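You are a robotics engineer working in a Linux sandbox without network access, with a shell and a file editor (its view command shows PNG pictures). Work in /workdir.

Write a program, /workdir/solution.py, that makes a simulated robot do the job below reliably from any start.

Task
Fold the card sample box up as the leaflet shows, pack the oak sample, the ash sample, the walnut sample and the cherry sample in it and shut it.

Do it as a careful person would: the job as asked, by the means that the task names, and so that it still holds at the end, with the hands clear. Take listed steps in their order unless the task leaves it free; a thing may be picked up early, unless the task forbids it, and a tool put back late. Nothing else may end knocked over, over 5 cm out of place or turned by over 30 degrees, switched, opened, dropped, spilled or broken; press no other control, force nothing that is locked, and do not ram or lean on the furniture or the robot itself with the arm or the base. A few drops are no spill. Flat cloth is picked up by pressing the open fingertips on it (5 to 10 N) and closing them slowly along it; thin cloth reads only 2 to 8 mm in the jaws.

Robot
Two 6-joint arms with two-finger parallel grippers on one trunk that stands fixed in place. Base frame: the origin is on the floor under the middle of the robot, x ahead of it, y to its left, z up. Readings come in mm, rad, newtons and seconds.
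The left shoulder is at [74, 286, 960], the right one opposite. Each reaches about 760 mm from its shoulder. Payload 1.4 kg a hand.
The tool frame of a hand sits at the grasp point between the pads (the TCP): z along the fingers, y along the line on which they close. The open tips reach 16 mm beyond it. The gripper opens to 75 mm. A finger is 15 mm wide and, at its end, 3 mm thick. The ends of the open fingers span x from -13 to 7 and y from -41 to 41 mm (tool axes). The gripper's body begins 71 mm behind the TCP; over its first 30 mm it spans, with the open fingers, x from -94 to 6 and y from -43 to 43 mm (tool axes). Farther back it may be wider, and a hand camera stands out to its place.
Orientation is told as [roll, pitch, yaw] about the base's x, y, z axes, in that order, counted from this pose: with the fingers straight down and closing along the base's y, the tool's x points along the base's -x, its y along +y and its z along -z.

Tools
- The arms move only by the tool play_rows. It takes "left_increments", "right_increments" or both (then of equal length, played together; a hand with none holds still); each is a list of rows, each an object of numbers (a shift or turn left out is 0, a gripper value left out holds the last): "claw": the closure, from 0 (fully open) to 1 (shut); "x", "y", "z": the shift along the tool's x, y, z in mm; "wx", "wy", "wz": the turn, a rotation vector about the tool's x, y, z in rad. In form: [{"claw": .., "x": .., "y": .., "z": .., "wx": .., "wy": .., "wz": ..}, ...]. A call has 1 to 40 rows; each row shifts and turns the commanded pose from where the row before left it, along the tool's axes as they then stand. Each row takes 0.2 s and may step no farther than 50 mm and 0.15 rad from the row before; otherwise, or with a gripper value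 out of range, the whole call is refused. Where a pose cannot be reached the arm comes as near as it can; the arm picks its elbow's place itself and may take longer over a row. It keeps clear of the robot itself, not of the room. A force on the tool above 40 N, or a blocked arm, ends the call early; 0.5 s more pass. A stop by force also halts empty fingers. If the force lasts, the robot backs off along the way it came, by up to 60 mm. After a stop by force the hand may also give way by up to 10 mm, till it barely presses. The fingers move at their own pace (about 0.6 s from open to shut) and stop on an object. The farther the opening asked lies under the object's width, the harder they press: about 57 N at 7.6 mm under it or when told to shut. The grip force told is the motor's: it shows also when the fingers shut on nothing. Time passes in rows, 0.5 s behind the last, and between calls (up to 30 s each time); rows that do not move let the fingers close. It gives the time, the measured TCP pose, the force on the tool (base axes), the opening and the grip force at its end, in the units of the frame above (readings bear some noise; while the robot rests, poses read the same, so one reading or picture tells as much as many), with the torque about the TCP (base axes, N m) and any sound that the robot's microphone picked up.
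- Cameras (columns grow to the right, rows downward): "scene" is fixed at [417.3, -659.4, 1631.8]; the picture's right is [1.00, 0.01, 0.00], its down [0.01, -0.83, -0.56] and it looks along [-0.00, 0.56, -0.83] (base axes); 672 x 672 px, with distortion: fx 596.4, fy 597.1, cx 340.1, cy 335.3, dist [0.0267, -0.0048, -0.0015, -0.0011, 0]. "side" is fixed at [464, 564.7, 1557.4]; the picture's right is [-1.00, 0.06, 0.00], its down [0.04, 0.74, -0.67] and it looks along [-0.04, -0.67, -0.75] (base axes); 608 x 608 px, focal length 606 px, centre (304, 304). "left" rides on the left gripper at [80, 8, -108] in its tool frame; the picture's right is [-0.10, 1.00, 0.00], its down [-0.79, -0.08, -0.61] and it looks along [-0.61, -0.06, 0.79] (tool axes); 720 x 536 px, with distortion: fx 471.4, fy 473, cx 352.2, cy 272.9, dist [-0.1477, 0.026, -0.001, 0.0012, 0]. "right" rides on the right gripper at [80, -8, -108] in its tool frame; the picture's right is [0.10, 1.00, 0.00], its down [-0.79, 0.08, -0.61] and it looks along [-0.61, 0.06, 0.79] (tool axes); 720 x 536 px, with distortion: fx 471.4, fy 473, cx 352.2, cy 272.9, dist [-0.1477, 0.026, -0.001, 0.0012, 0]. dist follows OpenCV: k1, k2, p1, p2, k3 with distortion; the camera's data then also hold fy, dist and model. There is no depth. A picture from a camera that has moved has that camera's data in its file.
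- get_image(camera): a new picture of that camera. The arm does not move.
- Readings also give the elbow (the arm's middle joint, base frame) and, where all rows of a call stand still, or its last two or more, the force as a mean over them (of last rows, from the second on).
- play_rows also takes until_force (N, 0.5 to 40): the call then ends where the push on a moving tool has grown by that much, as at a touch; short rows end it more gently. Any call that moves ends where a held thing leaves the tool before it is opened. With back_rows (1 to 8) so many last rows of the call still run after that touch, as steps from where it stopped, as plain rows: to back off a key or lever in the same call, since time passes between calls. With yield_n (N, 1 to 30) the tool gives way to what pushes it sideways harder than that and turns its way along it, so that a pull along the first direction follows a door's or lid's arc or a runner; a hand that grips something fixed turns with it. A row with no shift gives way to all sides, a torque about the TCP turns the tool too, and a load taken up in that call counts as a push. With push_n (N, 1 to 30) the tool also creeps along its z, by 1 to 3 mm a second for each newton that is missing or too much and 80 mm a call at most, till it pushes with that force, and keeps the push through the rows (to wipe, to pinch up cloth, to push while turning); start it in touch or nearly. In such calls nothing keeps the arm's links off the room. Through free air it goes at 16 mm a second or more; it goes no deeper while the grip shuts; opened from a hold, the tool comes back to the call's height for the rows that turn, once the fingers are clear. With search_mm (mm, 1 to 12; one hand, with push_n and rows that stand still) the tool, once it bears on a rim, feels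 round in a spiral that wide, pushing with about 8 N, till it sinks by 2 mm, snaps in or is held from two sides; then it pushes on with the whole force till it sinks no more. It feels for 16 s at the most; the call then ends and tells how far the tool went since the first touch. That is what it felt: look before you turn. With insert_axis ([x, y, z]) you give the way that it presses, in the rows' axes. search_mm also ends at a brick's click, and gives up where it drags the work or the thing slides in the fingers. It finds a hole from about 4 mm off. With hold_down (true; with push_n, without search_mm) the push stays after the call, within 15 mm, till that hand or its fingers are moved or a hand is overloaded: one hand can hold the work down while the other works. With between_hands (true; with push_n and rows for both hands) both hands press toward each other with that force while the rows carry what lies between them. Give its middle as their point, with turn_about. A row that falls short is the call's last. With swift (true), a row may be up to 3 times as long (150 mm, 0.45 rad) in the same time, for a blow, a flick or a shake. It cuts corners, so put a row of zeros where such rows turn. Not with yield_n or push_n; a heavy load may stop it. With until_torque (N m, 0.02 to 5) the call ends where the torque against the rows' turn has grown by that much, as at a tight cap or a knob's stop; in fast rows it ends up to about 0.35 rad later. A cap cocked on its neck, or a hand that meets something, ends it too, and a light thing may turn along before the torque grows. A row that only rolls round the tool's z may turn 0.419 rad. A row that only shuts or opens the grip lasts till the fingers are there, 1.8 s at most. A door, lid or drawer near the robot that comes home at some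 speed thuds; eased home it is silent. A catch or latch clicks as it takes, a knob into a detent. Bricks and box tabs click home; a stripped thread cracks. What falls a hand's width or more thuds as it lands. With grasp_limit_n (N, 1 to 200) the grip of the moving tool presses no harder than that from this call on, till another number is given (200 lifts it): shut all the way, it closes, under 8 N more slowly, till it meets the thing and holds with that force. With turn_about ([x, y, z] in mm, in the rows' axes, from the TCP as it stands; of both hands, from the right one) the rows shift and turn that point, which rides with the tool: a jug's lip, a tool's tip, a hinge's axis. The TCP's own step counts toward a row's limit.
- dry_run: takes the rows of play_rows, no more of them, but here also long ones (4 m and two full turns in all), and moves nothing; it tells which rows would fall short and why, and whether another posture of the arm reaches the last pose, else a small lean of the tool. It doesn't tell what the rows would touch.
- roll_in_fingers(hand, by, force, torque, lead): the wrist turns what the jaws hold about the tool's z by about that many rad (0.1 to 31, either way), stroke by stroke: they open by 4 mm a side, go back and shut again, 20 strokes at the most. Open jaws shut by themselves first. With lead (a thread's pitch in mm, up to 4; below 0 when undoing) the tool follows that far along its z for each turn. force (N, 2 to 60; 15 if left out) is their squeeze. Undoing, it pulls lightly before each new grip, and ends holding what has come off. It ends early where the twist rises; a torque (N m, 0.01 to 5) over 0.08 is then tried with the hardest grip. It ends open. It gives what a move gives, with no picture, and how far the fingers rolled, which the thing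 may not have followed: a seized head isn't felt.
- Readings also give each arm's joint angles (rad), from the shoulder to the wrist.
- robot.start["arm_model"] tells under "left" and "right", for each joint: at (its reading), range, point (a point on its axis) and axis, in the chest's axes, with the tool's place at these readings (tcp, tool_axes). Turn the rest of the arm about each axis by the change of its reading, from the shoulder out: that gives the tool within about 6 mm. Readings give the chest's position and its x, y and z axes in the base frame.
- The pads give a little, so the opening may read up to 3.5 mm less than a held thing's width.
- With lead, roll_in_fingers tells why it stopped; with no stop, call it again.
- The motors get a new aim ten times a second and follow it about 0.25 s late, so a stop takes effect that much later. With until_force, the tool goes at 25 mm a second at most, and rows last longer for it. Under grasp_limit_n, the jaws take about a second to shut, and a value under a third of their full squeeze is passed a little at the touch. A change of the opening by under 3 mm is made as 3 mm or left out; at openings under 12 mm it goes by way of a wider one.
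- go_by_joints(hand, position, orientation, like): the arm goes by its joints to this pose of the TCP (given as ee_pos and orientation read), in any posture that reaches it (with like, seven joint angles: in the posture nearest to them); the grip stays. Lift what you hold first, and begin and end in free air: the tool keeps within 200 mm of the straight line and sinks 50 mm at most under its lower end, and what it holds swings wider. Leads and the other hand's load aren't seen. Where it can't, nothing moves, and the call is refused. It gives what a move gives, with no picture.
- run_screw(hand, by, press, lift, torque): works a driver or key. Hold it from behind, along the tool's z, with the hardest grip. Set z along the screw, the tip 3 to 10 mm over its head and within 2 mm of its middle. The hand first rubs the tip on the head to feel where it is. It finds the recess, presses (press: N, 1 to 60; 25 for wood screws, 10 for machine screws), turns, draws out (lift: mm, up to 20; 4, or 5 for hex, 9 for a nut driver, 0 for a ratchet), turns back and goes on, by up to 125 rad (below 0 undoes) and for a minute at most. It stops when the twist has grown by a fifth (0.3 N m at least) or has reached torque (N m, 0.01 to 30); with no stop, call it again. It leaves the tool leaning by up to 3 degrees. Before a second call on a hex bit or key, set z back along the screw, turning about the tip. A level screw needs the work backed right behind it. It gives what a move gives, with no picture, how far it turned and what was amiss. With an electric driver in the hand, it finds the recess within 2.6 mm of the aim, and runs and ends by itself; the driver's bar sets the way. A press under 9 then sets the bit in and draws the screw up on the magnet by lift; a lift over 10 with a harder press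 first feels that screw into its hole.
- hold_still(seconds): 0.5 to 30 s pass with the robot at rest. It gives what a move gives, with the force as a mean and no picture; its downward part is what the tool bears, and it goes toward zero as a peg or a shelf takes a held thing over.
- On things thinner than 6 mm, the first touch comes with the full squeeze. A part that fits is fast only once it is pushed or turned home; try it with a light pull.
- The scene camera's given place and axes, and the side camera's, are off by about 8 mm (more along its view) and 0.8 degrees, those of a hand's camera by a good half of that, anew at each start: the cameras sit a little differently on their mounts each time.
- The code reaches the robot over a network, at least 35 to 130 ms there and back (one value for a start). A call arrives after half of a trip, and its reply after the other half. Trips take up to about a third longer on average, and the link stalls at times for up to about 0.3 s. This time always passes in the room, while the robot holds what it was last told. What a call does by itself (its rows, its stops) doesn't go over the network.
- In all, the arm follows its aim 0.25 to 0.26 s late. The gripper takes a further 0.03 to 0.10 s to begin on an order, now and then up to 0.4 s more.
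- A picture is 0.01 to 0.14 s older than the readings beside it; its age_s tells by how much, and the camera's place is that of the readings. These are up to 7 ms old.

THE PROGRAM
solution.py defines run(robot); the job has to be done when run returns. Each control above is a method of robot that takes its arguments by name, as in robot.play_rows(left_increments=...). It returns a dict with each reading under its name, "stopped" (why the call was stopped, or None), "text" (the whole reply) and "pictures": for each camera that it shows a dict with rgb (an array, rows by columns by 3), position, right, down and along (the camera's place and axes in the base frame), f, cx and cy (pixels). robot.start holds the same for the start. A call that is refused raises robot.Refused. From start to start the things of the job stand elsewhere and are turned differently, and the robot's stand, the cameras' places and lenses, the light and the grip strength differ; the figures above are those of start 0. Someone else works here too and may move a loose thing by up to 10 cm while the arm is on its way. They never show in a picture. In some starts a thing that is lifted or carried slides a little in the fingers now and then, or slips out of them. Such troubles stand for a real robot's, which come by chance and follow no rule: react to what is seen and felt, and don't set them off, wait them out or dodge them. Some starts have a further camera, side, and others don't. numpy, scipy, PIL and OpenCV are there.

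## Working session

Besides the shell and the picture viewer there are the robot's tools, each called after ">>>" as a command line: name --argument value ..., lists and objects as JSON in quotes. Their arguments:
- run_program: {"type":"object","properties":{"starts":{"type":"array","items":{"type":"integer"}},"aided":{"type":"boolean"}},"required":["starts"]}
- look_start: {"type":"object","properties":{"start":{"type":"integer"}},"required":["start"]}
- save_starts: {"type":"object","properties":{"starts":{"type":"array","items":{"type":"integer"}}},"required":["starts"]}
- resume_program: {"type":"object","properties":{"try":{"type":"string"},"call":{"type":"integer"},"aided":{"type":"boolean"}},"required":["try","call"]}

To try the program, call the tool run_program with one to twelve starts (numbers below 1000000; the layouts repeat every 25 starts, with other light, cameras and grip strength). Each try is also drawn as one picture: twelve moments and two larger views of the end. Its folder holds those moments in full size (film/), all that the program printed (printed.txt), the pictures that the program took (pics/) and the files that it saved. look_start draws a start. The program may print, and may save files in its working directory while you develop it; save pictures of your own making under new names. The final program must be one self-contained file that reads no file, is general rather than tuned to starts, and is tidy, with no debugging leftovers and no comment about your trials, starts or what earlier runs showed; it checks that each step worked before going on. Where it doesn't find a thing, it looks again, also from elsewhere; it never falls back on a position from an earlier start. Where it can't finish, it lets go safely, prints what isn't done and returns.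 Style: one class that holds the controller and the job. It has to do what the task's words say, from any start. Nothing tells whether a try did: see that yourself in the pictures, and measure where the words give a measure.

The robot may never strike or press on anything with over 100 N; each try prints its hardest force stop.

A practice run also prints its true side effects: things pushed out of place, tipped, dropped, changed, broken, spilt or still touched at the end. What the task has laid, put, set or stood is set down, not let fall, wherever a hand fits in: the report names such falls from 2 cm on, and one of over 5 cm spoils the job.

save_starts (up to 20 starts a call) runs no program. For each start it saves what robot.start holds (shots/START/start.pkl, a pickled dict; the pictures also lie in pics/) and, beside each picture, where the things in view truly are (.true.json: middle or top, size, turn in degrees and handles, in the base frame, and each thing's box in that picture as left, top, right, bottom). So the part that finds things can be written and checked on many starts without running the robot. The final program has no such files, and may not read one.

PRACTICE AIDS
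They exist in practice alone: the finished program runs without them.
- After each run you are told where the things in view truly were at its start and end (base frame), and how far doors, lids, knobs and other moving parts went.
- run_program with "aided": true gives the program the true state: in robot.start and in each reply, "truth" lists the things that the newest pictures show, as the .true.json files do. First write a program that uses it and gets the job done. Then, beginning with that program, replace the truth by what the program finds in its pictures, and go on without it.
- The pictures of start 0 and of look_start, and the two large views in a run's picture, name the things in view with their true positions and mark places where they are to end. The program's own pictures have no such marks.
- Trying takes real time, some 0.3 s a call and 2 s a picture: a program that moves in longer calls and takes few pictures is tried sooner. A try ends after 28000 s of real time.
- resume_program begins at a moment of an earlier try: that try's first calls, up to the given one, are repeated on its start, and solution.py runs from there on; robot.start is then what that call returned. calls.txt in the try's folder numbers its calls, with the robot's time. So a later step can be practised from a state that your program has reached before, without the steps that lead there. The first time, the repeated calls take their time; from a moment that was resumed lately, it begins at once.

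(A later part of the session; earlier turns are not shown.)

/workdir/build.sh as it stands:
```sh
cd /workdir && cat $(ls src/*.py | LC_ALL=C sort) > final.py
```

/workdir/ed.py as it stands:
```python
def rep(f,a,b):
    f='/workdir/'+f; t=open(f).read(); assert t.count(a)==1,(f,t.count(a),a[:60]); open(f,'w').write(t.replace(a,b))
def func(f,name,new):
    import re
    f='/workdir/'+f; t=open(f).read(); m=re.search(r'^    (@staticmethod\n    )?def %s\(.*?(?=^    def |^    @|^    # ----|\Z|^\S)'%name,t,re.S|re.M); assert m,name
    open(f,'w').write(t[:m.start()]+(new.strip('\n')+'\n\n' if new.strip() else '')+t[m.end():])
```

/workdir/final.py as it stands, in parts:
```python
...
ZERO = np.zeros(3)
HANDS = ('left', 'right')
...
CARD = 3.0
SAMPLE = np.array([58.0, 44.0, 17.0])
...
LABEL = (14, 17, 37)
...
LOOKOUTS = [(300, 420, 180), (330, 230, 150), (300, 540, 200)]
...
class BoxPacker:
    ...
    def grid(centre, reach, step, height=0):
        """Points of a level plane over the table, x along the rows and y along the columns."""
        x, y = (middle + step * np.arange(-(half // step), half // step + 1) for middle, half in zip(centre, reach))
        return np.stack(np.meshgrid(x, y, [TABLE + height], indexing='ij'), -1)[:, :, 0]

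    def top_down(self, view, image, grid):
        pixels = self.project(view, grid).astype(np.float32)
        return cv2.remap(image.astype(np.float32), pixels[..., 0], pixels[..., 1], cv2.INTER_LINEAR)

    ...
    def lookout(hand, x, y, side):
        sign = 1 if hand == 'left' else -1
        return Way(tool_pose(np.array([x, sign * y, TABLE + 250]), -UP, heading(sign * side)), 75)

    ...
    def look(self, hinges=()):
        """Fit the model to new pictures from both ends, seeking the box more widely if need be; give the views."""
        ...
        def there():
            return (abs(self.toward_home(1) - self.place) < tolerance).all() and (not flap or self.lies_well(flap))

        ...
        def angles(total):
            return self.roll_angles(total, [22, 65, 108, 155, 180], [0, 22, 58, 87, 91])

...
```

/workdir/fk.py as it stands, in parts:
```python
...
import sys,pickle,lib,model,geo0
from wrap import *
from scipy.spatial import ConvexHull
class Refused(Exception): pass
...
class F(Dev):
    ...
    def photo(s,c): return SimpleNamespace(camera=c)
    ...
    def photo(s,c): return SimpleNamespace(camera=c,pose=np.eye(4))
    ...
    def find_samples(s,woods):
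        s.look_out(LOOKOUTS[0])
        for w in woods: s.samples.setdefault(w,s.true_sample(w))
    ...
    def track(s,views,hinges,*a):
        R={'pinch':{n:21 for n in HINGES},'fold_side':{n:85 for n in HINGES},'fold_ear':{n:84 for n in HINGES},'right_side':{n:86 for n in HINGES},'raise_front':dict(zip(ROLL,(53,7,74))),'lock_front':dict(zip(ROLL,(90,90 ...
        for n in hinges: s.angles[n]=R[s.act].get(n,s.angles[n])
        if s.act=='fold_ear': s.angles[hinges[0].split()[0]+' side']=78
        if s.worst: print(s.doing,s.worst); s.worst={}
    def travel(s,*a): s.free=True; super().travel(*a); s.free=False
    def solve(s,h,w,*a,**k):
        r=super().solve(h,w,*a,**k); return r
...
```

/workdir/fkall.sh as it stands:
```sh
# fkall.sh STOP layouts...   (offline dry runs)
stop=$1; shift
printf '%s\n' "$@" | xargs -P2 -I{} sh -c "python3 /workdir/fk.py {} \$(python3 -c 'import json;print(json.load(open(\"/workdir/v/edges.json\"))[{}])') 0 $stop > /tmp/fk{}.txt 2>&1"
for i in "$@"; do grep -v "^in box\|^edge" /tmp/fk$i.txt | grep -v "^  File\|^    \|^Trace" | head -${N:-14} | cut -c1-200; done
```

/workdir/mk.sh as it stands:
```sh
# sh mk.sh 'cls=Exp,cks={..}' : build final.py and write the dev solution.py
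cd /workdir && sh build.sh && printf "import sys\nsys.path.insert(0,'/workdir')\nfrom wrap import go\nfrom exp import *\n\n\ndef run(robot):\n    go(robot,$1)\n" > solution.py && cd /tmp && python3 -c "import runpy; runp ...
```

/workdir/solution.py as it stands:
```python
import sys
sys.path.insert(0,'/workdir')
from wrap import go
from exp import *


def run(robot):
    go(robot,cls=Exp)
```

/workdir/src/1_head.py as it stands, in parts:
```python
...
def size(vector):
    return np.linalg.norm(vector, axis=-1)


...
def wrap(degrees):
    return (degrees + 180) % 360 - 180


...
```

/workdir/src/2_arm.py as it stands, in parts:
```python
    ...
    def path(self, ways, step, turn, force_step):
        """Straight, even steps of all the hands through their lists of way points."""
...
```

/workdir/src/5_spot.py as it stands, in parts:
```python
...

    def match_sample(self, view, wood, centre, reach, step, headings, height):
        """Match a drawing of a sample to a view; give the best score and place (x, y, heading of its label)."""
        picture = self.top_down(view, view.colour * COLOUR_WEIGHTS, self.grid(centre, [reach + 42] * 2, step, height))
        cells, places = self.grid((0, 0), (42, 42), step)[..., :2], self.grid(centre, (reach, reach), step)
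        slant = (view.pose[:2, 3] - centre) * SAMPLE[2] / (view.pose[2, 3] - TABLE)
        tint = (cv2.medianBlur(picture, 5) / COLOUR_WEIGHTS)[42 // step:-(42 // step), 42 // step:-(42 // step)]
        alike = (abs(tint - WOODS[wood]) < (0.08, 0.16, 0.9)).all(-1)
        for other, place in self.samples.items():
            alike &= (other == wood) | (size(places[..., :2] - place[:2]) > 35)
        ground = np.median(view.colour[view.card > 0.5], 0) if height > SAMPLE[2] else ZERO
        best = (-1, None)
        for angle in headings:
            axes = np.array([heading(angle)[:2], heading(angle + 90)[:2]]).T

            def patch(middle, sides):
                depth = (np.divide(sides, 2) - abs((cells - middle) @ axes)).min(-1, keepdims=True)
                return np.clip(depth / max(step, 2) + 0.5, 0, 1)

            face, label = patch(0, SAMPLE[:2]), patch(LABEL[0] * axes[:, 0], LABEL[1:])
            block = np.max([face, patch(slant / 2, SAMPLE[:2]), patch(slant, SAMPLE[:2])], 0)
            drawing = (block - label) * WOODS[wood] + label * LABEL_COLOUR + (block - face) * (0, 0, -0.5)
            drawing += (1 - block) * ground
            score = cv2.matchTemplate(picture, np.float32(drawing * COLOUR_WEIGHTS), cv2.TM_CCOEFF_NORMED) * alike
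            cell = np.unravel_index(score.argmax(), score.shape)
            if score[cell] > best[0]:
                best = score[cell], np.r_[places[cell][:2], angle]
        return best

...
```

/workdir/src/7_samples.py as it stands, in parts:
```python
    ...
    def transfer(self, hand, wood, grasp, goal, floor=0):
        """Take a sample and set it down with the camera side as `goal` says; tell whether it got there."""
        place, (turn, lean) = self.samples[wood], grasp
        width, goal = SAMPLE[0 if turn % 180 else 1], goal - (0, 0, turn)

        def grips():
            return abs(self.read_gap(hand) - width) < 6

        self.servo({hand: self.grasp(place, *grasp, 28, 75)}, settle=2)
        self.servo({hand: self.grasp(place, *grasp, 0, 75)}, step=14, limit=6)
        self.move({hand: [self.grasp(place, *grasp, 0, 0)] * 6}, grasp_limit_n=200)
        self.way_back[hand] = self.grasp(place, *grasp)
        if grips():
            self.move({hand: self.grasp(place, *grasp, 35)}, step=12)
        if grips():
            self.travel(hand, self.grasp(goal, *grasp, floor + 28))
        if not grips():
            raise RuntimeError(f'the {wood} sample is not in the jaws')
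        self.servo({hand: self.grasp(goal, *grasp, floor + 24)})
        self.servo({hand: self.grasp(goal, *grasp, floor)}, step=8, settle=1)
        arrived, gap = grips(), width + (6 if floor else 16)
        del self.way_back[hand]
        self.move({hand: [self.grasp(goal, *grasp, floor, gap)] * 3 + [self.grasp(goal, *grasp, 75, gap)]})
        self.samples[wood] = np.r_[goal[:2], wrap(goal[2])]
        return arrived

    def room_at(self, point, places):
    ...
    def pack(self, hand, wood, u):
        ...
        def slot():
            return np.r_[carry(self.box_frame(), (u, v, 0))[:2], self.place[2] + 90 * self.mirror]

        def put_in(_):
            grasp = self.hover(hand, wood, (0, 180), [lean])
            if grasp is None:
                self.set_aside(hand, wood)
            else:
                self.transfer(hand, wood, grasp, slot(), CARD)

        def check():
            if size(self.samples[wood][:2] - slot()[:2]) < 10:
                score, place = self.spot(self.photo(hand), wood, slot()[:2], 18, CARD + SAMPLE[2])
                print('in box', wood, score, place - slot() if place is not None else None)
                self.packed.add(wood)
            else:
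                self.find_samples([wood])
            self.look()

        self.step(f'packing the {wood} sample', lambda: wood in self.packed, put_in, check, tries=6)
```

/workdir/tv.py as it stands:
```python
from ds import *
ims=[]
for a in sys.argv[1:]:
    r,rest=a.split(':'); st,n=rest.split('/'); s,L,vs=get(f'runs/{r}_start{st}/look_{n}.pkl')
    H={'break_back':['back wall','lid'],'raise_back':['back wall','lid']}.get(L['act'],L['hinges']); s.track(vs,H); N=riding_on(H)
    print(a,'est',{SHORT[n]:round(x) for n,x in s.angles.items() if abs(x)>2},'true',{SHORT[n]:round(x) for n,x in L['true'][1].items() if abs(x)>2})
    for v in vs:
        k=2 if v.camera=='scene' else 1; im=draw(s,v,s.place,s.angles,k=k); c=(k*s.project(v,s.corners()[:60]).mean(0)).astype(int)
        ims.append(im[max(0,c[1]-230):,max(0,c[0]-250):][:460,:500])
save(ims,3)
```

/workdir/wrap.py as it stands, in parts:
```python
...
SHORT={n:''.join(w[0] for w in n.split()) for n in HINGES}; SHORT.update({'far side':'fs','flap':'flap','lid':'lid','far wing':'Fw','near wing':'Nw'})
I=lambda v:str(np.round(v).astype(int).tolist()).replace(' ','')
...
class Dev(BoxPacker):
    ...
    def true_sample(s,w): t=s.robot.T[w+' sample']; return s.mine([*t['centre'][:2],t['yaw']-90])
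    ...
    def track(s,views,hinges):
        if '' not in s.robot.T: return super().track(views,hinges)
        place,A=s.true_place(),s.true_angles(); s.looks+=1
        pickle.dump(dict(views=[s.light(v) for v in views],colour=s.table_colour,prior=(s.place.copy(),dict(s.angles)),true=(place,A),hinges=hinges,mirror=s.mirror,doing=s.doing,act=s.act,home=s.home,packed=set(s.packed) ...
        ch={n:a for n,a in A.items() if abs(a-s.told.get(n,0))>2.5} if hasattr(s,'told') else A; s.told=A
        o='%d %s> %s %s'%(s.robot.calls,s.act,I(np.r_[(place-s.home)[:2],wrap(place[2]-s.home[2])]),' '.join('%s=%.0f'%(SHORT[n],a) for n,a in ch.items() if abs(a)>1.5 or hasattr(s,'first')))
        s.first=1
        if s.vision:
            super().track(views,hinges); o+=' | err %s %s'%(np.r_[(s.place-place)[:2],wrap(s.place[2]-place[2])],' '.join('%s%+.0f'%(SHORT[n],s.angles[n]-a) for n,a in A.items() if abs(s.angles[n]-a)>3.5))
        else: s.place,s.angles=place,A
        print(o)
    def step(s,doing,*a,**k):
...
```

View /workdir/v/a.png

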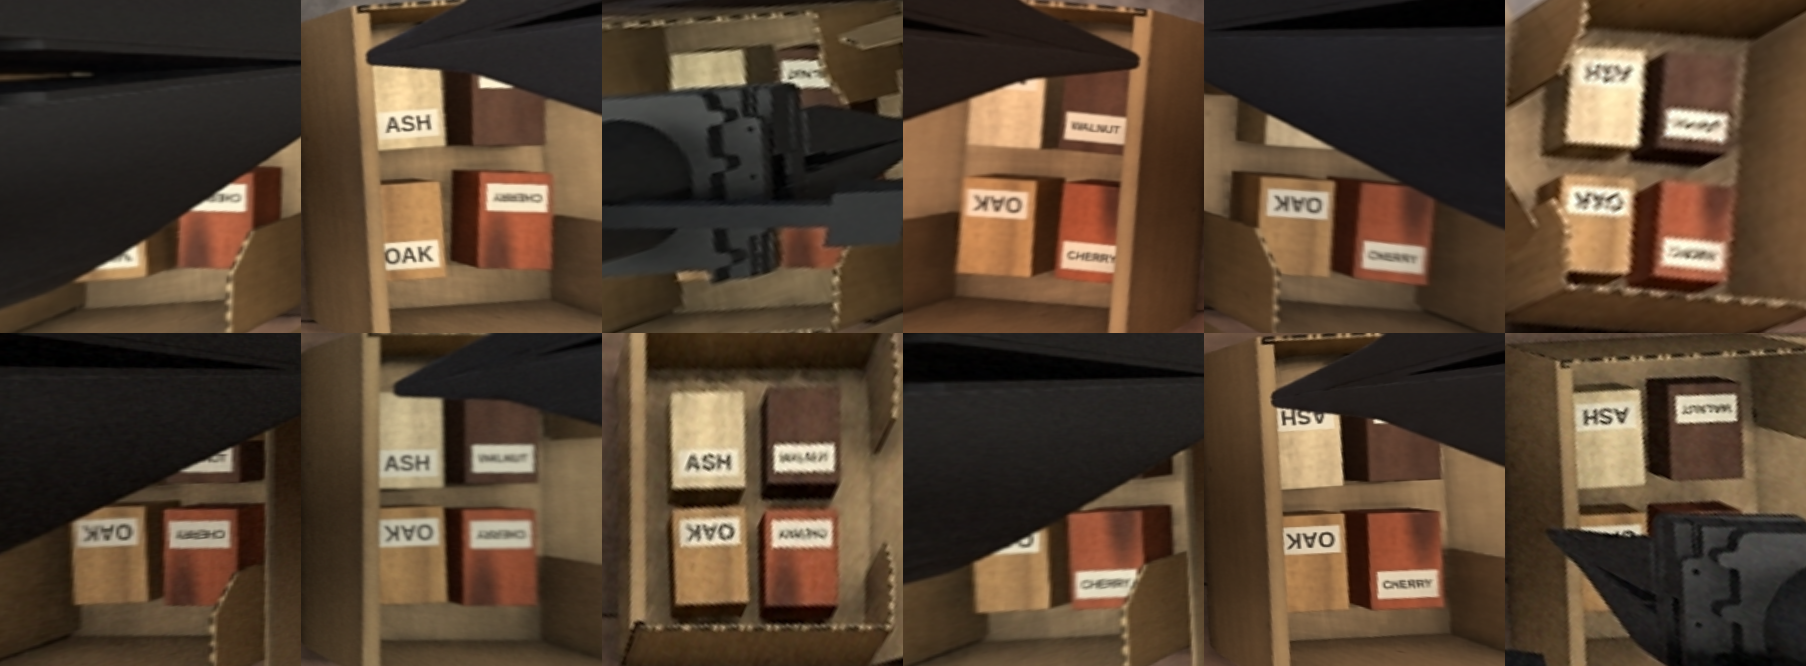

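```bash
cd /workdir; cat > /tmp/e.py <<'EOF'
import sys; sys.path.insert(0,'/workdir')
from ed import *
rep('src/5_spot.py',"""        ground = np.median(view.colour[view.card > 0.5], 0) if height > SAMPLE[2] else ZERO
""","")
rep('src/5_spot.py',"""            drawing += (1 - block) * ground
""","")
rep('src/5_spot.py',"step, headings, height):","step, headings):")
rep('src/5_spot.py',"[reach + 42] * 2, step, height))","[reach + 42] * 2, step, SAMPLE[2]))")
func('src/5_spot.py','spot','''
    def spot(self, view, wood, centre):
        """Search a view for a sample around this place, first coarsely and then finely."""
        score, place = self.match_sample(view, wood, centre, 126, 3, range(0, 360, 15))
        for step, turns in ((2, range(-12, 13, 4)), (1, range(-3, 4))):
            if score > 0.45:
                score, place = self.match_sample(view, wood, place[:2], 4 * step, step, place[2] + turns)
        return score, place

    def shows_label(self, view, place):
        """Whether the view shows the white label of a sample that lies on the floor of the box at this place."""
        _, warmth, light = np.moveaxis(self.top_down(view, view.colour, self.grid(place[:2], (36, 24), 1, CARD + SAMPLE[2])), -1, 0)
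        card_warmth = np.median(view.colour[view.card > 0.5, 1])
        return ((warmth < card_warmth - 0.22) & (light > self.card_light[view.camera] - 0.2)).sum() > 0.35 * LABEL[1] * LABEL[2]
''')
rep('src/7_samples.py','''            if size(self.samples[wood][:2] - slot()[:2]) < 10:
                score, place = self.spot(self.photo(hand), wood, slot()[:2], 18, CARD + SAMPLE[2])
                print('in box', wood, score, place - slot() if place is not None else None)
                self.packed.add(wood)
            else:
                self.find_samples([wood])
            self.look()
''','''            if any(self.shows_label(view, slot()) for view in self.look() if view.camera in HANDS):
                self.packed.add(wood)
            else:
                self.find_samples([wood])
''')
rep('src/7_samples.py','''        def put_in(_):
''','''        def put_in(_):
            other = self.rear if hand == self.front else self.front
            self.travel(other, self.lookout(other, *LOOKOUTS[0]))
''')
rep('src/7_samples.py','''"""Take a sample and set it down with the camera side as `goal` says; tell whether it got there."""''','''"""Take a sample and set it down with the camera side as `goal` says."""''')
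rep('src/7_samples.py','''        arrived, gap = grips(), width + (6 if floor else 16)
''','''        gap = width + (6 if floor else 16)
''')
rep('src/7_samples.py','''        return arrived
''','')
# dev
rep('wrap.py',"super().track(views,hinges); o+=' | err %s %s'%(np.r_[(s.place-place)[:2],wrap(s.place[2]-place[2])],' '.join('%s%+.0f'%(SHORT[n],s.angles[n]-a) for n,a in A.items() if abs(s.angles[n]-a)>3.5))\n        else: s.place,s.angles=place,A\n        print(o)",
"""r=super().track(views,hinges); e=np.r_[(s.place-place)[:2],wrap(s.place[2]-place[2])]
            o+=' |%s%s %s'%(' SHARE %.2f'%r if r<.72 else '',' ERR %s'%e if size(e[:2])>2.5 or abs(e[2])>.9 else '',' '.join('%s%+.0f'%(SHORT[n],s.angles[n]-a) for n,a in A.items() if abs(s.angles[n]-a)>5))
        else: s.place,s.angles,r=place,A,1
        print(o); return r
    def still_there(s,h,w,*a):
        sp=s.spot; got=[]; s.spot=lambda *b:(got.append(sp(*b)),got[-1])[1]; e=s.samples[w].copy()
        try: r=super().still_there(h,w,*a)
        finally: del s.spot
        if not s.fake and got[0][1] is not None and w+' sample' in s.robot.T: d=got[0][1]-s.true_sample(w); print('  S',s.robot.calls,w,'%.2f'%got[0][0],'err',I(np.r_[d[:2],wrap(d[2])]),'moved',I((got[0][1]-e)[:2]),r)
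        return r""")
rep('wrap.py',"        if '' not in s.robot.T: return super().track(views,hinges)\n","""        if '' not in s.robot.T:
            s.looks+=1; pr=(s.place.copy(),dict(s.angles)); r=super().track(views,hinges); A=s.angles
            pickle.dump(dict(views=[s.light(v) for v in views],colour=s.table_colour,prior=pr,true=(s.place,dict(A)),hinges=hinges,mirror=s.mirror,doing=s.doing,act=s.act,home=s.home,packed=set(s.packed)),open('look_%02d.pkl'%s.looks,'wb'))
            print('%d %s> %s %s | %.2f'%(s.robot.calls,s.act,I(np.r_[(s.place-s.home)[:2],wrap(s.place[2]-s.home[2])]),' '.join('%s=%.0f'%(SHORT[n],a) for n,a in A.items() if abs(a-pr[1][n])>3),r)); return r
""")
rep('fk.py',"        if s.worst: print(s.doing,s.worst); s.worst={}","        if s.worst: print(s.doing,s.worst); s.worst={}\n        s.clicks=2; return 1\n    def shows_label(s,*a): return True")
open('/workdir/exp.py','w').write('from wrap import *\n')
EOF
python3 /tmp/e.py; sh build.sh; N=30 timeout 560 sh fkall.sh none 23 0 8 7 | grep -v "^   [lr]"
```

```text
folding the far back ear in {'l lean': (-5, 33, 'fold_ear', '[73,39,33]')}
creasing the far wing {'l lean': (-5, 38, 'pinch', '[111,211,38]')}
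23 calls 778 {}
creasing the near side {'r plate': (31, (4, '[219,-155,712]'), 'pinch', '[-119,-26,1]')}
creasing the near wing {'l plate': (39, (8, '[222,100,703]'), 'pinch', '[-111,211,1]')}
0 calls 796 {}
packing the ash sample {'cmd': (26, (10, 15), 'transfer', '[-15,-175,180]')}
8 calls 768 {}
creasing the near side {'r plate': (32, (3, '[220,-155,712]'), 'pinch', '[-119,-26,1]')}
creasing the near wing {'l plate': (40, (8, '[222,100,703]'), 'pinch', '[-111,211,1]')}
7 calls 744 {}
```

```bash
cd /workdir; sh mk.sh 'vision=True'
```

```text
ok
```

>>> run_program --starts '[23,8,0,1,19,4,7,13]' --aided true

```text
start 23: the program ran to its end; ended at 1 s after 1 calls; force stops 0; side effects: none; picture: runs/062_start23/film.png
truly, at the start (base frame, mm): card sample box middle [461.0, -178.0, 741.0], turned -40.0 degrees; oak sample middle [621.0, -424.0, 748.0], turned 17.0 degrees; card sample box inside top [462.0, -177.0, 743.0], turned -40.0 degrees; ash sample middle [421.0, -472.0, 748.0], turned -24.0 degrees; walnut sample middle [353.0, 194.0, 748.0], turned -75.0 degrees; cherry sample middle [493.0, 341.0, 748.0], turned 152.0 degrees; card sample box left back ear middle [437.0, -27.0, 741.0], turned to 0.0 degrees (shut 90.0, open 0.0); card sample box left side middle [372.0, -103.0, 741.0], turned to 0.0 degrees (shut 90.0, open 0.0); card sample box left lid wing middle [508.0, 42.0, 741.0], turned to 0.0 degrees (shut 90.0, open 0.0); card sample box left front ear middle [306.0, -182.0, 741.0], turned to -0.0 degrees (shut 90.0, open 0.0); card sample box inner wall middle [361.0, -297.0, 741.0], turned to 0.0 degrees (shut 90.0, open 0.0); card sample box back wall middle [526.0, -101.0, 741.0], turned to -0.0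 degrees (shut 90.0, open 0.0); card sample box wall top middle [378.0, -276.0, 741.0], turned to -0.0 degrees (shut 90.0, open 0.0); card sample box lid middle [587.0, -28.0, 741.0], turned to 0.0 degrees (shut 90.0, open 0.0); card sample box front wall middle [396.0, -255.0, 741.0], turned to -0.0 degrees (shut 90.0, open 0.0); card sample box right front ear middle [483.0, -331.0, 741.0], turned to -0.0 degrees (shut 90.0, open 0.0)
truly, at the end (base frame, mm): card sample box middle [461.0, -178.0, 741.0], turned -40.0 degrees; oak sample middle [621.0, -424.0, 748.0], turned 17.0 degrees; card sample box inside top [462.0, -177.0, 743.0], turned -40.0 degrees; ash sample middle [421.0, -472.0, 748.0], turned -24.0 degrees; walnut sample middle [353.0, 194.0, 748.0], turned -75.0 degrees; cherry sample middle [493.0, 341.0, 748.0], turned 152.0 degrees; card sample box left back ear middle [437.0, -27.0, 741.0], turned to 0.0 degrees (shut 90.0, open 0.0); card sample box left side middle [372.0, -103.0, 741.0], turned to 0.0 degrees (shut 90.0, open 0.0); card sample box left lid wing middle [508.0, 42.0, 741.0], turned to 0.0 degrees (shut 90.0, open 0.0); card sample box left front ear middle [306.0, -182.0, 741.0], turned to -0.0 degrees (shut 90.0, open 0.0); card sample box inner wall middle [361.0, -297.0, 741.0], turned to 0.0 degrees (shut 90.0, open 0.0); card sample box back wall middle [526.0, -101.0, 741.0], turned to -0.0 degrees (shut 90.0, open 0.0); card sample box wall top middle [378.0, -276.0, 741.0], turned to -0.0 degrees (shut 90.0, open 0.0); card sample box lid middle [587.0, -28.0, 741.0], turned to 0.0 degrees (shut 90.0, open 0.0); card sample box front wall middle [396.0, -255.0, 741.0], turned to -0.0 degrees (shut 90.0, open 0.0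); card sample box right front ear middle [483.0, -331.0, 741.0], turned to -0.0 degrees (shut 90.0, open 0.0)
truly, parts that move: card sample box left back ear turns from 90 (shut) to 0 (open) degrees: 0 at the start, 0 to 0 on the way, 0 at the end; card sample box left side turns from 90 (shut) to 0 (open) degrees: 0 at the start, 0 to 0 on the way, 0 at the end; card sample box left lid wing turns from 90 (shut) to 0 (open) degrees: 0 at the start, 0 to 0 on the way, 0 at the end; card sample box left front ear turns from 90 (shut) to 0 (open) degrees: -0 at the start, -0 to -0 on the way, -0 at the end; card sample box inner wall turns from 90 (shut) to 0 (open) degrees: 0 at the start, 0 to 0 on the way, 0 at the end; card sample box back wall turns from 90 (shut) to 0 (open) degrees: -0 at the start, -0 to -0 on the way, -0 at the end; card sample box wall top turns from 90 (shut) to 0 (open) degrees: -0 at the start, -0 to -0 on the way, -0 at the end; card sample box lid turns from 90 (shut) to 0 (open) degrees: 0 at the start, 0 to 0 on the way, 0 at the end
looking for the box

start 8: the program ran to its end; ended at 1 s after 1 calls; force stops 0; side effects: none; picture: runs/062_start8/film.png
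truly, at the start (base frame, mm): card sample box middle [514.0, 74.0, 741.0], turned 151.0 degrees; oak sample middle [516.0, -287.0, 748.0], turned -34.0 degrees; card sample box inside top [513.0, 72.0, 743.0], turned 151.0 degrees; ash sample middle [433.0, -335.0, 748.0], turned -87.0 degrees; walnut sample middle [417.0, 335.0, 748.0], turned -153.0 degrees; cherry sample middle [633.0, 371.0, 748.0], turned 82.0 degrees; card sample box right side middle [413.0, 129.0, 741.0], turned to 0.0 degrees (shut 90.0, open 0.0); card sample box right front ear middle [462.0, 219.0, 741.0], turned to -0.0 degrees (shut 90.0, open 0.0); card sample box right back ear middle [365.0, 41.0, 741.0], turned to 0.0 degrees (shut 90.0, open 0.0); card sample box front wall middle [562.0, 162.0, 741.0], turned to -0.0 degrees (shut 90.0, open 0.0); card sample box wall top middle [576.0, 186.0, 741.0], turned to -0.0 degrees (shut 90.0, open 0.0); card sample box inner wall middle [588.0, 210.0, 741.0], turned to 0.0 degrees (shut 90.0, open 0.0); card sample box back wall middle [466.0, -15.0, 741.0], turned to -0.0 degrees (shut 90.0, open 0.0); card sample box right lid wing middle [326.0, -51.0, 741.0], turned to 0.0 degrees (shut 90.0, open 0.0); card sample box lid middle [420.0, -98.0, 741.0], turned to 0.0 degrees (shut 90.0, open 0.0); card sample box lid flap middle [376.0, -178.0, 741.0], turned to 0.0 degrees (shut 90.0, open 0.0)
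truly, at the end (base frame, mm): card sample box middle [514.0, 74.0, 741.0], turned 151.0 degrees; oak sample middle [516.0, -287.0, 748.0], turned -34.0 degrees; card sample box inside top [513.0, 72.0, 743.0], turned 151.0 degrees; ash sample middle [433.0, -335.0, 748.0], turned -87.0 degrees; walnut sample middle [417.0, 335.0, 748.0], turned -153.0 degrees; cherry sample middle [633.0, 371.0, 748.0], turned 82.0 degrees; card sample box right side middle [413.0, 129.0, 741.0], turned to 0.0 degrees (shut 90.0, open 0.0); card sample box right front ear middle [462.0, 219.0, 741.0], turned to -0.0 degrees (shut 90.0, open 0.0); card sample box right back ear middle [365.0, 41.0, 741.0], turned to 0.0 degrees (shut 90.0, open 0.0); card sample box front wall middle [562.0, 162.0, 741.0], turned to -0.0 degrees (shut 90.0, open 0.0); card sample box wall top middle [576.0, 186.0, 741.0], turned to -0.0 degrees (shut 90.0, open 0.0); card sample box inner wall middle [588.0, 210.0, 741.0], turned to 0.0 degrees (shut 90.0, open 0.0); card sample box back wall middle [466.0, -15.0, 741.0], turned to -0.0 degrees (shut 90.0, open 0.0); card sample box right lid wing middle [326.0, -51.0, 741.0], turned to 0.0 degrees (shut 90.0, open 0.0); card sample box lid middle [420.0, -98.0, 741.0], turned to 0.0 degrees (shut 90.0, open 0.0); card sample box lid flap middle [376.0, -178.0, 741.0], turned to 0.0 degrees (shut 90.0, open 0.0)
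truly, parts that move: card sample box right side turns from 90 (shut) to 0 (open) degrees: 0 at the start, 0 to 0 on the way, 0 at the end; card sample box right front ear turns from 90 (shut) to 0 (open) degrees: -0 at the start, -0 to -0 on the way, -0 at the end; card sample box right back ear turns from 90 (shut) to 0 (open) degrees: 0 at the start, 0 to 0 on the way, 0 at the end; card sample box front wall turns from 90 (shut) to 0 (open) degrees: -0 at the start, -0 to -0 on the way, -0 at the end; card sample box wall top turns from 90 (shut) to 0 (open) degrees: -0 at the start, -0 to -0 on the way, -0 at the end; card sample box inner wall turns from 90 (shut) to 0 (open) degrees: 0 at the start, 0 to 0 on the way, 0 at the end; card sample box back wall turns from 90 (shut) to 0 (open) degrees: -0 at the start, -0 to -0 on the way, -0 at the end; card sample box right lid wing turns from 90 (shut) to 0 (open) degrees: 0 at the start, 0 to 0 on the way, 0 at the end
looking for the box

start 0: the program ran to its end; ended at 1 s after 1 calls; force stops 0; side effects: none; picture: runs/062_start0/film.png
truly, at the start (base frame, mm): card sample box middle [395.0, -117.0, 741.0], turned -24.0 degrees; oak sample middle [530.0, -312.0, 748.0], turned 42.0 degrees; card sample box inside top [396.0, -116.0, 743.0], turned -24.0 degrees; ash sample middle [514.0, -468.0, 748.0], turned -172.0 degrees; walnut sample middle [365.0, 234.0, 748.0], turned -86.0 degrees; cherry sample middle [460.0, 254.0, 748.0], turned -89.0 degrees; card sample box left back ear middle [329.0, 21.0, 741.0], turned to 0.0 degrees (shut 90.0, open 0.0); card sample box left lid wing middle [379.0, 108.0, 741.0], turned to 0.0 degrees (shut 90.0, open 0.0); card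 sample box left side middle [289.0, -71.0, 741.0], turned to 0.0 degrees (shut 90.0, open 0.0); card sample box back wall middle [435.0, -25.0, 741.0], turned to -0.0 degrees (shut 90.0, open 0.0); card sample box lid middle [474.0, 62.0, 741.0], turned to 0.0 degrees (shut 90.0, open 0.0); card sample box left front ear middle [248.0, -165.0, 741.0], turned to -0.0 degrees (shut 90.0, open 0.0); card sample box lid flap middle [510.0, 146.0, 741.0], turned to 0.0 degrees (shut 90.0, open 0.0); card sample box front wall middle [354.0, -210.0, 741.0], turned to -0.0 degrees (shut 90.0, open 0.0); card sample box inner wall middle [332.0, -259.0, 741.0], turned to 0.0 degrees (shut 90.0, open 0.0); card sample box right back ear middle [541.0, -72.0, 741.0], turned to 0.0 degrees (shut 90.0, open 0.0)
truly, at the end (base frame, mm): card sample box middle [395.0, -117.0, 741.0], turned -24.0 degrees; oak sample middle [530.0, -312.0, 748.0], turned 42.0 degrees; card sample box inside top [396.0, -116.0, 743.0], turned -24.0 degrees; ash sample middle [514.0, -468.0, 748.0], turned -172.0 degrees; walnut sample middle [365.0, 234.0, 748.0], turned -86.0 degrees; cherry sample middle [460.0, 254.0, 748.0], turned -89.0 degrees; card sample box left back ear middle [329.0, 21.0, 741.0], turned to 0.0 degrees (shut 90.0, open 0.0); card sample box left lid wing middle [379.0, 108.0, 741.0], turned to 0.0 degrees (shut 90.0, open 0.0); card sample box left side middle [289.0, -71.0, 741.0], turned to 0.0 degrees (shut 90.0, open 0.0); card sample box back wall middle [435.0, -25.0, 741.0], turned to -0.0 degrees (shut 90.0, open 0.0); card sample box lid middle [474.0, 62.0, 741.0], turned to 0.0 degrees (shut 90.0, open 0.0); card sample box left front ear middle [248.0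, -165.0, 741.0], turned to -0.0 degrees (shut 90.0, open 0.0); card sample box lid flap middle [510.0, 146.0, 741.0], turned to 0.0 degrees (shut 90.0, open 0.0); card sample box front wall middle [354.0, -210.0, 741.0], turned to -0.0 degrees (shut 90.0, open 0.0); card sample box inner wall middle [332.0, -259.0, 741.0], turned to 0.0 degrees (shut 90.0, open 0.0); card sample box right back ear middle [541.0, -72.0, 741.0], turned to 0.0 degrees (shut 90.0, open 0.0)
truly, parts that move: card sample box left back ear turns from 90 (shut) to 0 (open) degrees: 0 at the start, 0 to 0 on the way, 0 at the end; card sample box left lid wing turns from 90 (shut) to 0 (open) degrees: 0 at the start, 0 to 0 on the way, 0 at the end; card sample box left side turns from 90 (shut) to 0 (open) degrees: 0 at the start, 0 to 0 on the way, 0 at the end; card sample box back wall turns from 90 (shut) to 0 (open) degrees: -0 at the start, -0 to -0 on the way, -0 at the end; card sample box lid turns from 90 (shut) to 0 (open) degrees: 0 at the start, 0 to 0 on the way, 0 at the end; card sample box left front ear turns from 90 (shut) to 0 (open) degrees: -0 at the start, -0 to -0 on the way, -0 at the end; card sample box lid flap turns from 90 (shut) to 0 (open) degrees: 0 at the start, 0 to 0 on the way, 0 at the end; card sample box front wall turns from 90 (shut) to 0 (open) degrees: -0 at the start, -0 to -0 on the way, -0 at the end
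looking for the box

start 1: the program ran to its end; ended at 1 s after 1 calls; force stops 0; side effects: none; picture: runs/062_start1/film.png
truly, at the start (base frame, mm): card sample box middle [467.0, 1.0, 741.0], turned -1.0 degrees; oak sample middle [578.0, -382.0, 748.0], turned 118.0 degrees; card sample box inside top [467.0, 3.0, 743.0], turned -1.0 degrees; ash sample middle [425.0, -283.0, 748.0], turned -22.0 degrees; walnut sample middle [309.0, 160.0, 748.0], turned -68.0 degrees; cherry sample middle [510.0, 429.0, 748.0], turned 1.0 degrees; card sample box left back ear middle [352.0, 102.0, 741.0], turned to 0.0 degrees (shut 90.0, open 0.0); card sample box left side middle [351.0, 2.0, 741.0], turned to 0.0 degrees (shut 90.0, open 0.0); card sample box left lid wing middle [363.0, 201.0, 741.0], turned to 0.0 degrees (shut 90.0, open 0.0); card sample box back wall middle [467.0, 102.0, 741.0], turned to -0.0 degrees (shut 90.0, open 0.0); card sample box left front ear middle [350.0, -101.0, 741.0], turned to -0.0 degrees (shut 90.0, open 0.0); card sample box lid middle [468.0, 197.0, 741.0], turned to 0.0 degrees (shut 90.0, open 0.0); card sample box wall top middle [465.0, -127.0, 741.0], turned to -0.0 degrees (shut 90.0, open 0.0); card sample box inner wall middle [465.0, -154.0, 741.0], turned to 0.0 degrees (shut 90.0, open 0.0); card sample box front wall middle [466.0, -100.0, 741.0], turned to -0.0 degrees (shut 90.0, open 0.0); card sample box lid flap middle [469.0, 288.0, 741.0], turned to 0.0 degrees (shut 90.0, open 0.0)
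truly, at the end (base frame, mm): card sample box middle [467.0, 1.0, 741.0], turned -1.0 degrees; oak sample middle [578.0, -382.0, 748.0], turned 118.0 degrees; card sample box inside top [467.0, 3.0, 743.0], turned -1.0 degrees; ash sample middle [425.0, -283.0, 748.0], turned -22.0 degrees; walnut sample middle [309.0, 160.0, 748.0], turned -68.0 degrees; cherry sample middle [510.0, 429.0, 748.0], turned 1.0 degrees; card sample box left back ear middle [352.0, 102.0, 741.0], turned to 0.0 degrees (shut 90.0, open 0.0); card sample box left side middle [351.0, 2.0, 741.0], turned to 0.0 degrees (shut 90.0, open 0.0); card sample box left lid wing middle [363.0, 201.0, 741.0], turned to 0.0 degrees (shut 90.0, open 0.0); card sample box back wall middle [467.0, 102.0, 741.0], turned to -0.0 degrees (shut 90.0, open 0.0); card sample box left front ear middle [350.0, -101.0, 741.0], turned to -0.0 degrees (shut 90.0, open 0.0); card sample box lid middle [468.0, 197.0, 741.0], turned to 0.0 degrees (shut 90.0, open 0.0); card sample box wall top middle [465.0, -127.0, 741.0], turned to -0.0 degrees (shut 90.0, open 0.0); card sample box inner wall middle [465.0, -154.0, 741.0], turned to 0.0 degrees (shut 90.0, open 0.0); card sample box front wall middle [466.0, -100.0, 741.0], turned to -0.0 degrees (shut 90.0, open 0.0); card sample box lid flap middle [469.0, 288.0, 741.0], turned to 0.0 degrees (shut 90.0, open 0.0)
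truly, parts that move: card sample box left back ear turns from 90 (shut) to 0 (open) degrees: 0 at the start, 0 to 0 on the way, 0 at the end; card sample box left side turns from 90 (shut) to 0 (open) degrees: 0 at the start, 0 to 0 on the way, 0 at the end; card sample box left lid wing turns from 90 (shut) to 0 (open) degrees: 0 at the start, 0 to 0 on the way, 0 at the end; card sample box back wall turns from 90 (shut) to 0 (open) degrees: -0 at the start, -0 to -0 on the way, -0 at the end; card sample box left front ear turns from 90 (shut) to 0 (open) degrees: -0 at the start, -0 to -0 on the way, -0 at the end; card sample box lid turns from 90 (shut) to 0 (open) degrees: 0 at the start, 0 to 0 on the way, 0 at the end; card sample box wall top turns from 90 (shut) to 0 (open) degrees: -0 at the start, -0 to -0 on the way, -0 at the end; card sample box inner wall turns from 90 (shut) to 0 (open) degrees: 0 at the start, 0 to 0 on the way, 0 at the end
looking for the box

start 19: the program ran to its end; ended at 1 s after 1 calls; force stops 0; side effects: none; picture: runs/062_start19/film.png
truly, at the start (base frame, mm): card sample box middle [355.0, -59.0, 741.0], turned -26.0 degrees; oak sample middle [487.0, -287.0, 748.0], turned -78.0 degrees; card sample box inside top [355.0, -57.0, 743.0], turned -26.0 degrees; ash sample middle [403.0, -425.0, 748.0], turned 176.0 degrees; walnut sample middle [336.0, 339.0, 748.0], turned -70.0 degrees; cherry sample middle [584.0, 232.0, 748.0], turned 18.0 degrees; card sample box right front ear middle [412.0, -202.0, 741.0], turned to -0.0 degrees (shut 90.0, open 0.0); card sample box left back ear middle [296.0, 82.0, 741.0], turned to 0.0 degrees (shut 90.0, open 0.0); card sample box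 left lid wing middle [349.0, 166.0, 741.0], turned to 0.0 degrees (shut 90.0, open 0.0); card sample box front wall middle [310.0, -149.0, 741.0], turned to -0.0 degrees (shut 90.0, open 0.0); card sample box wall top middle [298.0, -174.0, 741.0], turned to -0.0 degrees (shut 90.0, open 0.0); card sample box inner wall middle [286.0, -198.0, 741.0], turned to 0.0 degrees (shut 90.0, open 0.0); card sample box right side middle [458.0, -110.0, 741.0], turned to 0.0 degrees (shut 90.0, open 0.0); card sample box back wall middle [400.0, 31.0, 741.0], turned to -0.0 degrees (shut 90.0, open 0.0); card sample box lid middle [442.0, 117.0, 741.0], turned to 0.0 degrees (shut 90.0, open 0.0); card sample box left side middle [251.0, -7.0, 741.0], turned to 0.0 degrees (shut 90.0, open 0.0)
truly, at the end (base frame, mm): card sample box middle [355.0, -59.0, 741.0], turned -26.0 degrees; oak sample middle [487.0, -287.0, 748.0], turned -78.0 degrees; card sample box inside top [355.0, -57.0, 743.0], turned -26.0 degrees; ash sample middle [403.0, -425.0, 748.0], turned 176.0 degrees; walnut sample middle [336.0, 339.0, 748.0], turned -70.0 degrees; cherry sample middle [584.0, 232.0, 748.0], turned 18.0 degrees; card sample box right front ear middle [412.0, -202.0, 741.0], turned to -0.0 degrees (shut 90.0, open 0.0); card sample box left back ear middle [296.0, 82.0, 741.0], turned to 0.0 degrees (shut 90.0, open 0.0); card sample box left lid wing middle [349.0, 166.0, 741.0], turned to 0.0 degrees (shut 90.0, open 0.0); card sample box front wall middle [310.0, -149.0, 741.0], turned to -0.0 degrees (shut 90.0, open 0.0); card sample box wall top middle [298.0, -174.0, 741.0], turned to -0.0 degrees (shut 90.0, open 0.0); card sample box inner wall middle [286.0, -198.0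, 741.0], turned to 0.0 degrees (shut 90.0, open 0.0); card sample box right side middle [458.0, -110.0, 741.0], turned to 0.0 degrees (shut 90.0, open 0.0); card sample box back wall middle [400.0, 31.0, 741.0], turned to -0.0 degrees (shut 90.0, open 0.0); card sample box lid middle [442.0, 117.0, 741.0], turned to 0.0 degrees (shut 90.0, open 0.0); card sample box left side middle [251.0, -7.0, 741.0], turned to 0.0 degrees (shut 90.0, open 0.0)
truly, parts that move: card sample box right front ear turns from 90 (shut) to 0 (open) degrees: -0 at the start, -0 to -0 on the way, -0 at the end; card sample box left back ear turns from 90 (shut) to 0 (open) degrees: 0 at the start, 0 to 0 on the way, 0 at the end; card sample box left lid wing turns from 90 (shut) to 0 (open) degrees: 0 at the start, 0 to 0 on the way, 0 at the end; card sample box front wall turns from 90 (shut) to 0 (open) degrees: -0 at the start, -0 to -0 on the way, -0 at the end; card sample box wall top turns from 90 (shut) to 0 (open) degrees: -0 at the start, -0 to -0 on the way, -0 at the end; card sample box inner wall turns from 90 (shut) to 0 (open) degrees: 0 at the start, 0 to 0 on the way, 0 at the end; card sample box right side turns from 90 (shut) to 0 (open) degrees: 0 at the start, 0 to 0 on the way, 0 at the end; card sample box back wall turns from 90 (shut) to 0 (open) degrees: -0 at the start, -0 to -0 on the way, -0 at the end
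looking for the box

start 4: the program ran to its end; ended at 1 s after 1 calls; force stops 0; side effects: none; picture: runs/062_start4/film.png
truly, at the start (base frame, mm): card sample box middle [487.0, 102.0, 741.0], turned 168.0 degrees; oak sample middle [598.0, -271.0, 748.0], turned 45.0 degrees; card sample box inside top [486.0, 100.0, 743.0], turned 168.0 degrees; ash sample middle [300.0, -210.0, 748.0], turned 28.0 degrees; walnut sample middle [392.0, 334.0, 748.0], turned 158.0 degrees; cherry sample middle [515.0, 566.0, 748.0], turned -171.0 degrees; card sample box right lid wing middle [342.0, -71.0, 741.0], turned to 0.0 degrees (shut 90.0, open 0.0); card sample box right back ear middle [353.0, 28.0, 741.0], turned to 0.0 degrees (shut 90.0, open 0.0); card sample box right front ear middle [395.0, 226.0, 741.0], turned to -0.0 degrees (shut 90.0, open 0.0); card sample box right side middle [373.0, 126.0, 741.0], turned to 0.0 degrees (shut 90.0, open 0.0); card sample box lid middle [445.0, -90.0, 741.0], turned to 0.0 degrees (shut 90.0, open 0.0); card sample box back wall middle [465.0, 3.0, 741.0], turned to -0.0 degrees (shut 90.0, open 0.0); card sample box lid flap middle [426.0, -179.0, 741.0], turned to 0.0 degrees (shut 90.0, open 0.0); card sample box wall top middle [514.0, 227.0, 741.0], turned to -0.0 degrees (shut 90.0, open 0.0); card sample box front wall middle [508.0, 200.0, 741.0], turned to -0.0 degrees (shut 90.0, open 0.0); card sample box inner wall middle [519.0, 253.0, 741.0], turned to 0.0 degrees (shut 90.0, open 0.0)
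truly, at the end (base frame, mm): card sample box middle [487.0, 102.0, 741.0], turned 168.0 degrees; oak sample middle [598.0, -271.0, 748.0], turned 45.0 degrees; card sample box inside top [486.0, 100.0, 743.0], turned 168.0 degrees; ash sample middle [300.0, -210.0, 748.0], turned 28.0 degrees; walnut sample middle [392.0, 334.0, 748.0], turned 158.0 degrees; cherry sample middle [515.0, 566.0, 748.0], turned -171.0 degrees; card sample box right lid wing middle [342.0, -71.0, 741.0], turned to 0.0 degrees (shut 90.0, open 0.0); card sample box right back ear middle [353.0, 28.0, 741.0], turned to 0.0 degrees (shut 90.0, open 0.0); card sample box right front ear middle [395.0, 226.0, 741.0], turned to -0.0 degrees (shut 90.0, open 0.0); card sample box right side middle [373.0, 126.0, 741.0], turned to 0.0 degrees (shut 90.0, open 0.0); card sample box lid middle [445.0, -90.0, 741.0], turned to 0.0 degrees (shut 90.0, open 0.0); card sample box back wall middle [465.0, 3.0, 741.0], turned to -0.0 degrees (shut 90.0, open 0.0); card sample box lid flap middle [426.0, -179.0, 741.0], turned to 0.0 degrees (shut 90.0, open 0.0); card sample box wall top middle [514.0, 227.0, 741.0], turned to -0.0 degrees (shut 90.0, open 0.0); card sample box front wall middle [508.0, 200.0, 741.0], turned to -0.0 degrees (shut 90.0, open 0.0); card sample box inner wall middle [519.0, 253.0, 741.0], turned to 0.0 degrees (shut 90.0, open 0.0)
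truly, parts that move: card sample box right lid wing turns from 90 (shut) to 0 (open) degrees: 0 at the start, 0 to 0 on the way, 0 at the end; card sample box right back ear turns from 90 (shut) to 0 (open) degrees: 0 at the start, 0 to 0 on the way, 0 at the end; card sample box right front ear turns from 90 (shut) to 0 (open) degrees: -0 at the start, -0 to -0 on the way, -0 at the end; card sample box right side turns from 90 (shut) to 0 (open) degrees: 0 at the start, 0 to 0 on the way, 0 at the end; card sample box lid turns from 90 (shut) to 0 (open) degrees: 0 at the start, 0 to 0 on the way, 0 at the end; card sample box back wall turns from 90 (shut) to 0 (open) degrees: -0 at the start, -0 to -0 on the way, -0 at the end; card sample box lid flap turns from 90 (shut) to 0 (open) degrees: 0 at the start, 0 to 0 on the way, 0 at the end; card sample box wall top turns from 90 (shut) to 0 (open) degrees: -0 at the start, -0 to -0 on the way, -0 at the end
looking for the box

start 7: the program ran to its end; ended at 1 s after 1 calls; force stops 0; side effects: none; picture: runs/062_start7/film.png
truly, at the start (base frame, mm): card sample box middle [411.0, -67.0, 741.0], turned 21.0 degrees; oak sample middle [446.0, -445.0, 748.0], turned 107.0 degrees; card sample box inside top [411.0, -66.0, 743.0], turned 21.0 degrees; ash sample middle [512.0, -525.0, 748.0], turned 65.0 degrees; walnut sample middle [336.0, 342.0, 748.0], turned -62.0 degrees; cherry sample middle [497.0, 273.0, 748.0], turned -97.0 degrees; card sample box left front ear middle [340.0, -204.0, 741.0], turned to -0.0 degrees (shut 90.0, open 0.0); card sample box lid middle [341.0, 116.0, 741.0], turned to 0.0 degrees (shut 90.0, open 0.0); card sample box back wall middle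 [375.0, 27.0, 741.0], turned to -0.0 degrees (shut 90.0, open 0.0); card sample box left lid wing middle [241.0, 81.0, 741.0], turned to 0.0 degrees (shut 90.0, open 0.0); card sample box left back ear middle [267.0, -15.0, 741.0], turned to 0.0 degrees (shut 90.0, open 0.0); card sample box left side middle [303.0, -109.0, 741.0], turned to 0.0 degrees (shut 90.0, open 0.0); card sample box lid flap middle [308.0, 201.0, 741.0], turned to 0.0 degrees (shut 90.0, open 0.0); card sample box right lid wing middle [438.0, 157.0, 741.0], turned to 0.0 degrees (shut 90.0, open 0.0); card sample box wall top middle [457.0, -187.0, 741.0], turned to -0.0 degrees (shut 90.0, open 0.0); card sample box front wall middle [447.0, -161.0, 741.0], turned to -0.0 degrees (shut 90.0, open 0.0)
truly, at the end (base frame, mm): card sample box middle [411.0, -67.0, 741.0], turned 21.0 degrees; oak sample middle [446.0, -445.0, 748.0], turned 107.0 degrees; card sample box inside top [411.0, -66.0, 743.0], turned 21.0 degrees; ash sample middle [512.0, -525.0, 748.0], turned 65.0 degrees; walnut sample middle [336.0, 342.0, 748.0], turned -62.0 degrees; cherry sample middle [497.0, 273.0, 748.0], turned -97.0 degrees; card sample box left front ear middle [340.0, -204.0, 741.0], turned to -0.0 degrees (shut 90.0, open 0.0); card sample box lid middle [341.0, 116.0, 741.0], turned to 0.0 degrees (shut 90.0, open 0.0); card sample box back wall middle [375.0, 27.0, 741.0], turned to -0.0 degrees (shut 90.0, open 0.0); card sample box left lid wing middle [241.0, 81.0, 741.0], turned to 0.0 degrees (shut 90.0, open 0.0); card sample box left back ear middle [267.0, -15.0, 741.0], turned to 0.0 degrees (shut 90.0, open 0.0); card sample box left side middle [303.0, -109.0, 741.0], turned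 to 0.0 degrees (shut 90.0, open 0.0); card sample box lid flap middle [308.0, 201.0, 741.0], turned to 0.0 degrees (shut 90.0, open 0.0); card sample box right lid wing middle [438.0, 157.0, 741.0], turned to 0.0 degrees (shut 90.0, open 0.0); card sample box wall top middle [457.0, -187.0, 741.0], turned to -0.0 degrees (shut 90.0, open 0.0); card sample box front wall middle [447.0, -161.0, 741.0], turned to -0.0 degrees (shut 90.0, open 0.0)
truly, parts that move: card sample box left front ear turns from 90 (shut) to 0 (open) degrees: -0 at the start, -0 to -0 on the way, -0 at the end; card sample box lid turns from 90 (shut) to 0 (open) degrees: 0 at the start, 0 to 0 on the way, 0 at the end; card sample box back wall turns from 90 (shut) to 0 (open) degrees: -0 at the start, -0 to -0 on the way, -0 at the end; card sample box left lid wing turns from 90 (shut) to 0 (open) degrees: 0 at the start, 0 to 0 on the way, 0 at the end; card sample box left back ear turns from 90 (shut) to 0 (open) degrees: 0 at the start, 0 to 0 on the way, 0 at the end; card sample box left side turns from 90 (shut) to 0 (open) degrees: 0 at the start, 0 to 0 on the way, 0 at the end; card sample box lid flap turns from 90 (shut) to 0 (open) degrees: 0 at the start, 0 to 0 on the way, 0 at the end; card sample box right lid wing turns from 90 (shut) to 0 (open) degrees: 0 at the start, 0 to 0 on the way, 0 at the end
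looking for the box

start 13: the program ran to its end; ended at 1 s after 1 calls; force stops 0; side effects: none; picture: runs/062_start13/film.png
truly, at the start (base frame, mm): card sample box middle [463.0, 20.0, 741.0], turned -7.0 degrees; oak sample middle [492.0, -314.0, 748.0], turned 80.0 degrees; card sample box inside top [463.0, 22.0, 743.0], turned -7.0 degrees; ash sample middle [580.0, -331.0, 748.0], turned 22.0 degrees; walnut sample middle [450.0, 513.0, 748.0], turned 146.0 degrees; cherry sample middle [644.0, 311.0, 748.0], turned -39.0 degrees; card sample box lid flap middle [496.0, 306.0, 741.0], turned to 0.0 degrees (shut 90.0, open 0.0); card sample box left lid wing middle [381.0, 231.0, 741.0], turned to 0.0 degrees (shut 90.0, open 0.0); card sample box inner wall middle [445.0, -134.0, 741.0], turned to 0.0 degrees (shut 90.0, open 0.0); card sample box lid middle [485.0, 215.0, 741.0], turned to 0.0 degrees (shut 90.0, open 0.0); card sample box wall top middle [448.0, -107.0, 741.0], turned to -0.0 degrees (shut 90.0, open 0.0); card sample box left front ear middle [336.0, -68.0, 741.0], turned to -0.0 degrees (shut 90.0, open 0.0)
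truly, at the end (base frame, mm): card sample box middle [463.0, 20.0, 741.0], turned -7.0 degrees; oak sample middle [492.0, -314.0, 748.0], turned 80.0 degrees; card sample box inside top [463.0, 22.0, 743.0], turned -7.0 degrees; ash sample middle [580.0, -331.0, 748.0], turned 22.0 degrees; walnut sample middle [450.0, 513.0, 748.0], turned 146.0 degrees; cherry sample middle [644.0, 311.0, 748.0], turned -39.0 degrees; card sample box lid flap middle [496.0, 306.0, 741.0], turned to 0.0 degrees (shut 90.0, open 0.0); card sample box left lid wing middle [381.0, 231.0, 741.0], turned to 0.0 degrees (shut 90.0, open 0.0); card sample box inner wall middle [445.0, -134.0, 741.0], turned to 0.0 degrees (shut 90.0, open 0.0); card sample box lid middle [485.0, 215.0, 741.0], turned to 0.0 degrees (shut 90.0, open 0.0); card sample box wall top middle [448.0, -107.0, 741.0], turned to -0.0 degrees (shut 90.0, open 0.0); card sample box left front ear middle [336.0, -68.0, 741.0], turned to -0.0 degrees (shut 90.0, open 0.0)
truly, parts that move: card sample box lid flap turns from 90 (shut) to 0 (open) degrees: 0 at the start, 0 to 0 on the way, 0 at the end; card sample box left lid wing turns from 90 (shut) to 0 (open) degrees: 0 at the start, 0 to 0 on the way, 0 at the end; card sample box inner wall turns from 90 (shut) to 0 (open) degrees: 0 at the start, 0 to 0 on the way, 0 at the end; card sample box lid turns from 90 (shut) to 0 (open) degrees: 0 at the start, 0 to 0 on the way, 0 at the end; card sample box wall top turns from 90 (shut) to 0 (open) degrees: -0 at the start, -0 to -0 on the way, -0 at the end; card sample box left front ear turns from 90 (shut) to 0 (open) degrees: -0 at the start, -0 to -0 on the way, -0 at the end
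looking for the box
```

```bash
cd /workdir; tail -8 runs/062_start0/log.txt | cut -c1-200
```

```text
    if s.dev and 'left_ee_pos' in r: s.dev.reading=r; s.dev.trace()
                                                      ~~~~~~~~~~~^^
  File "/workdir/wrap.py", line 60, in trace
    a=s.arms[h]; w=a.way; T=s.true_pose(h); q=s.read_joints(h); J=s.jacobian(h,q,w.at)[1][:3]/1000
                   ^^^^^
AttributeError: 'types.SimpleNamespace' object has no attribute 'way'

calls 1 real 1 s cpu 0 s
```

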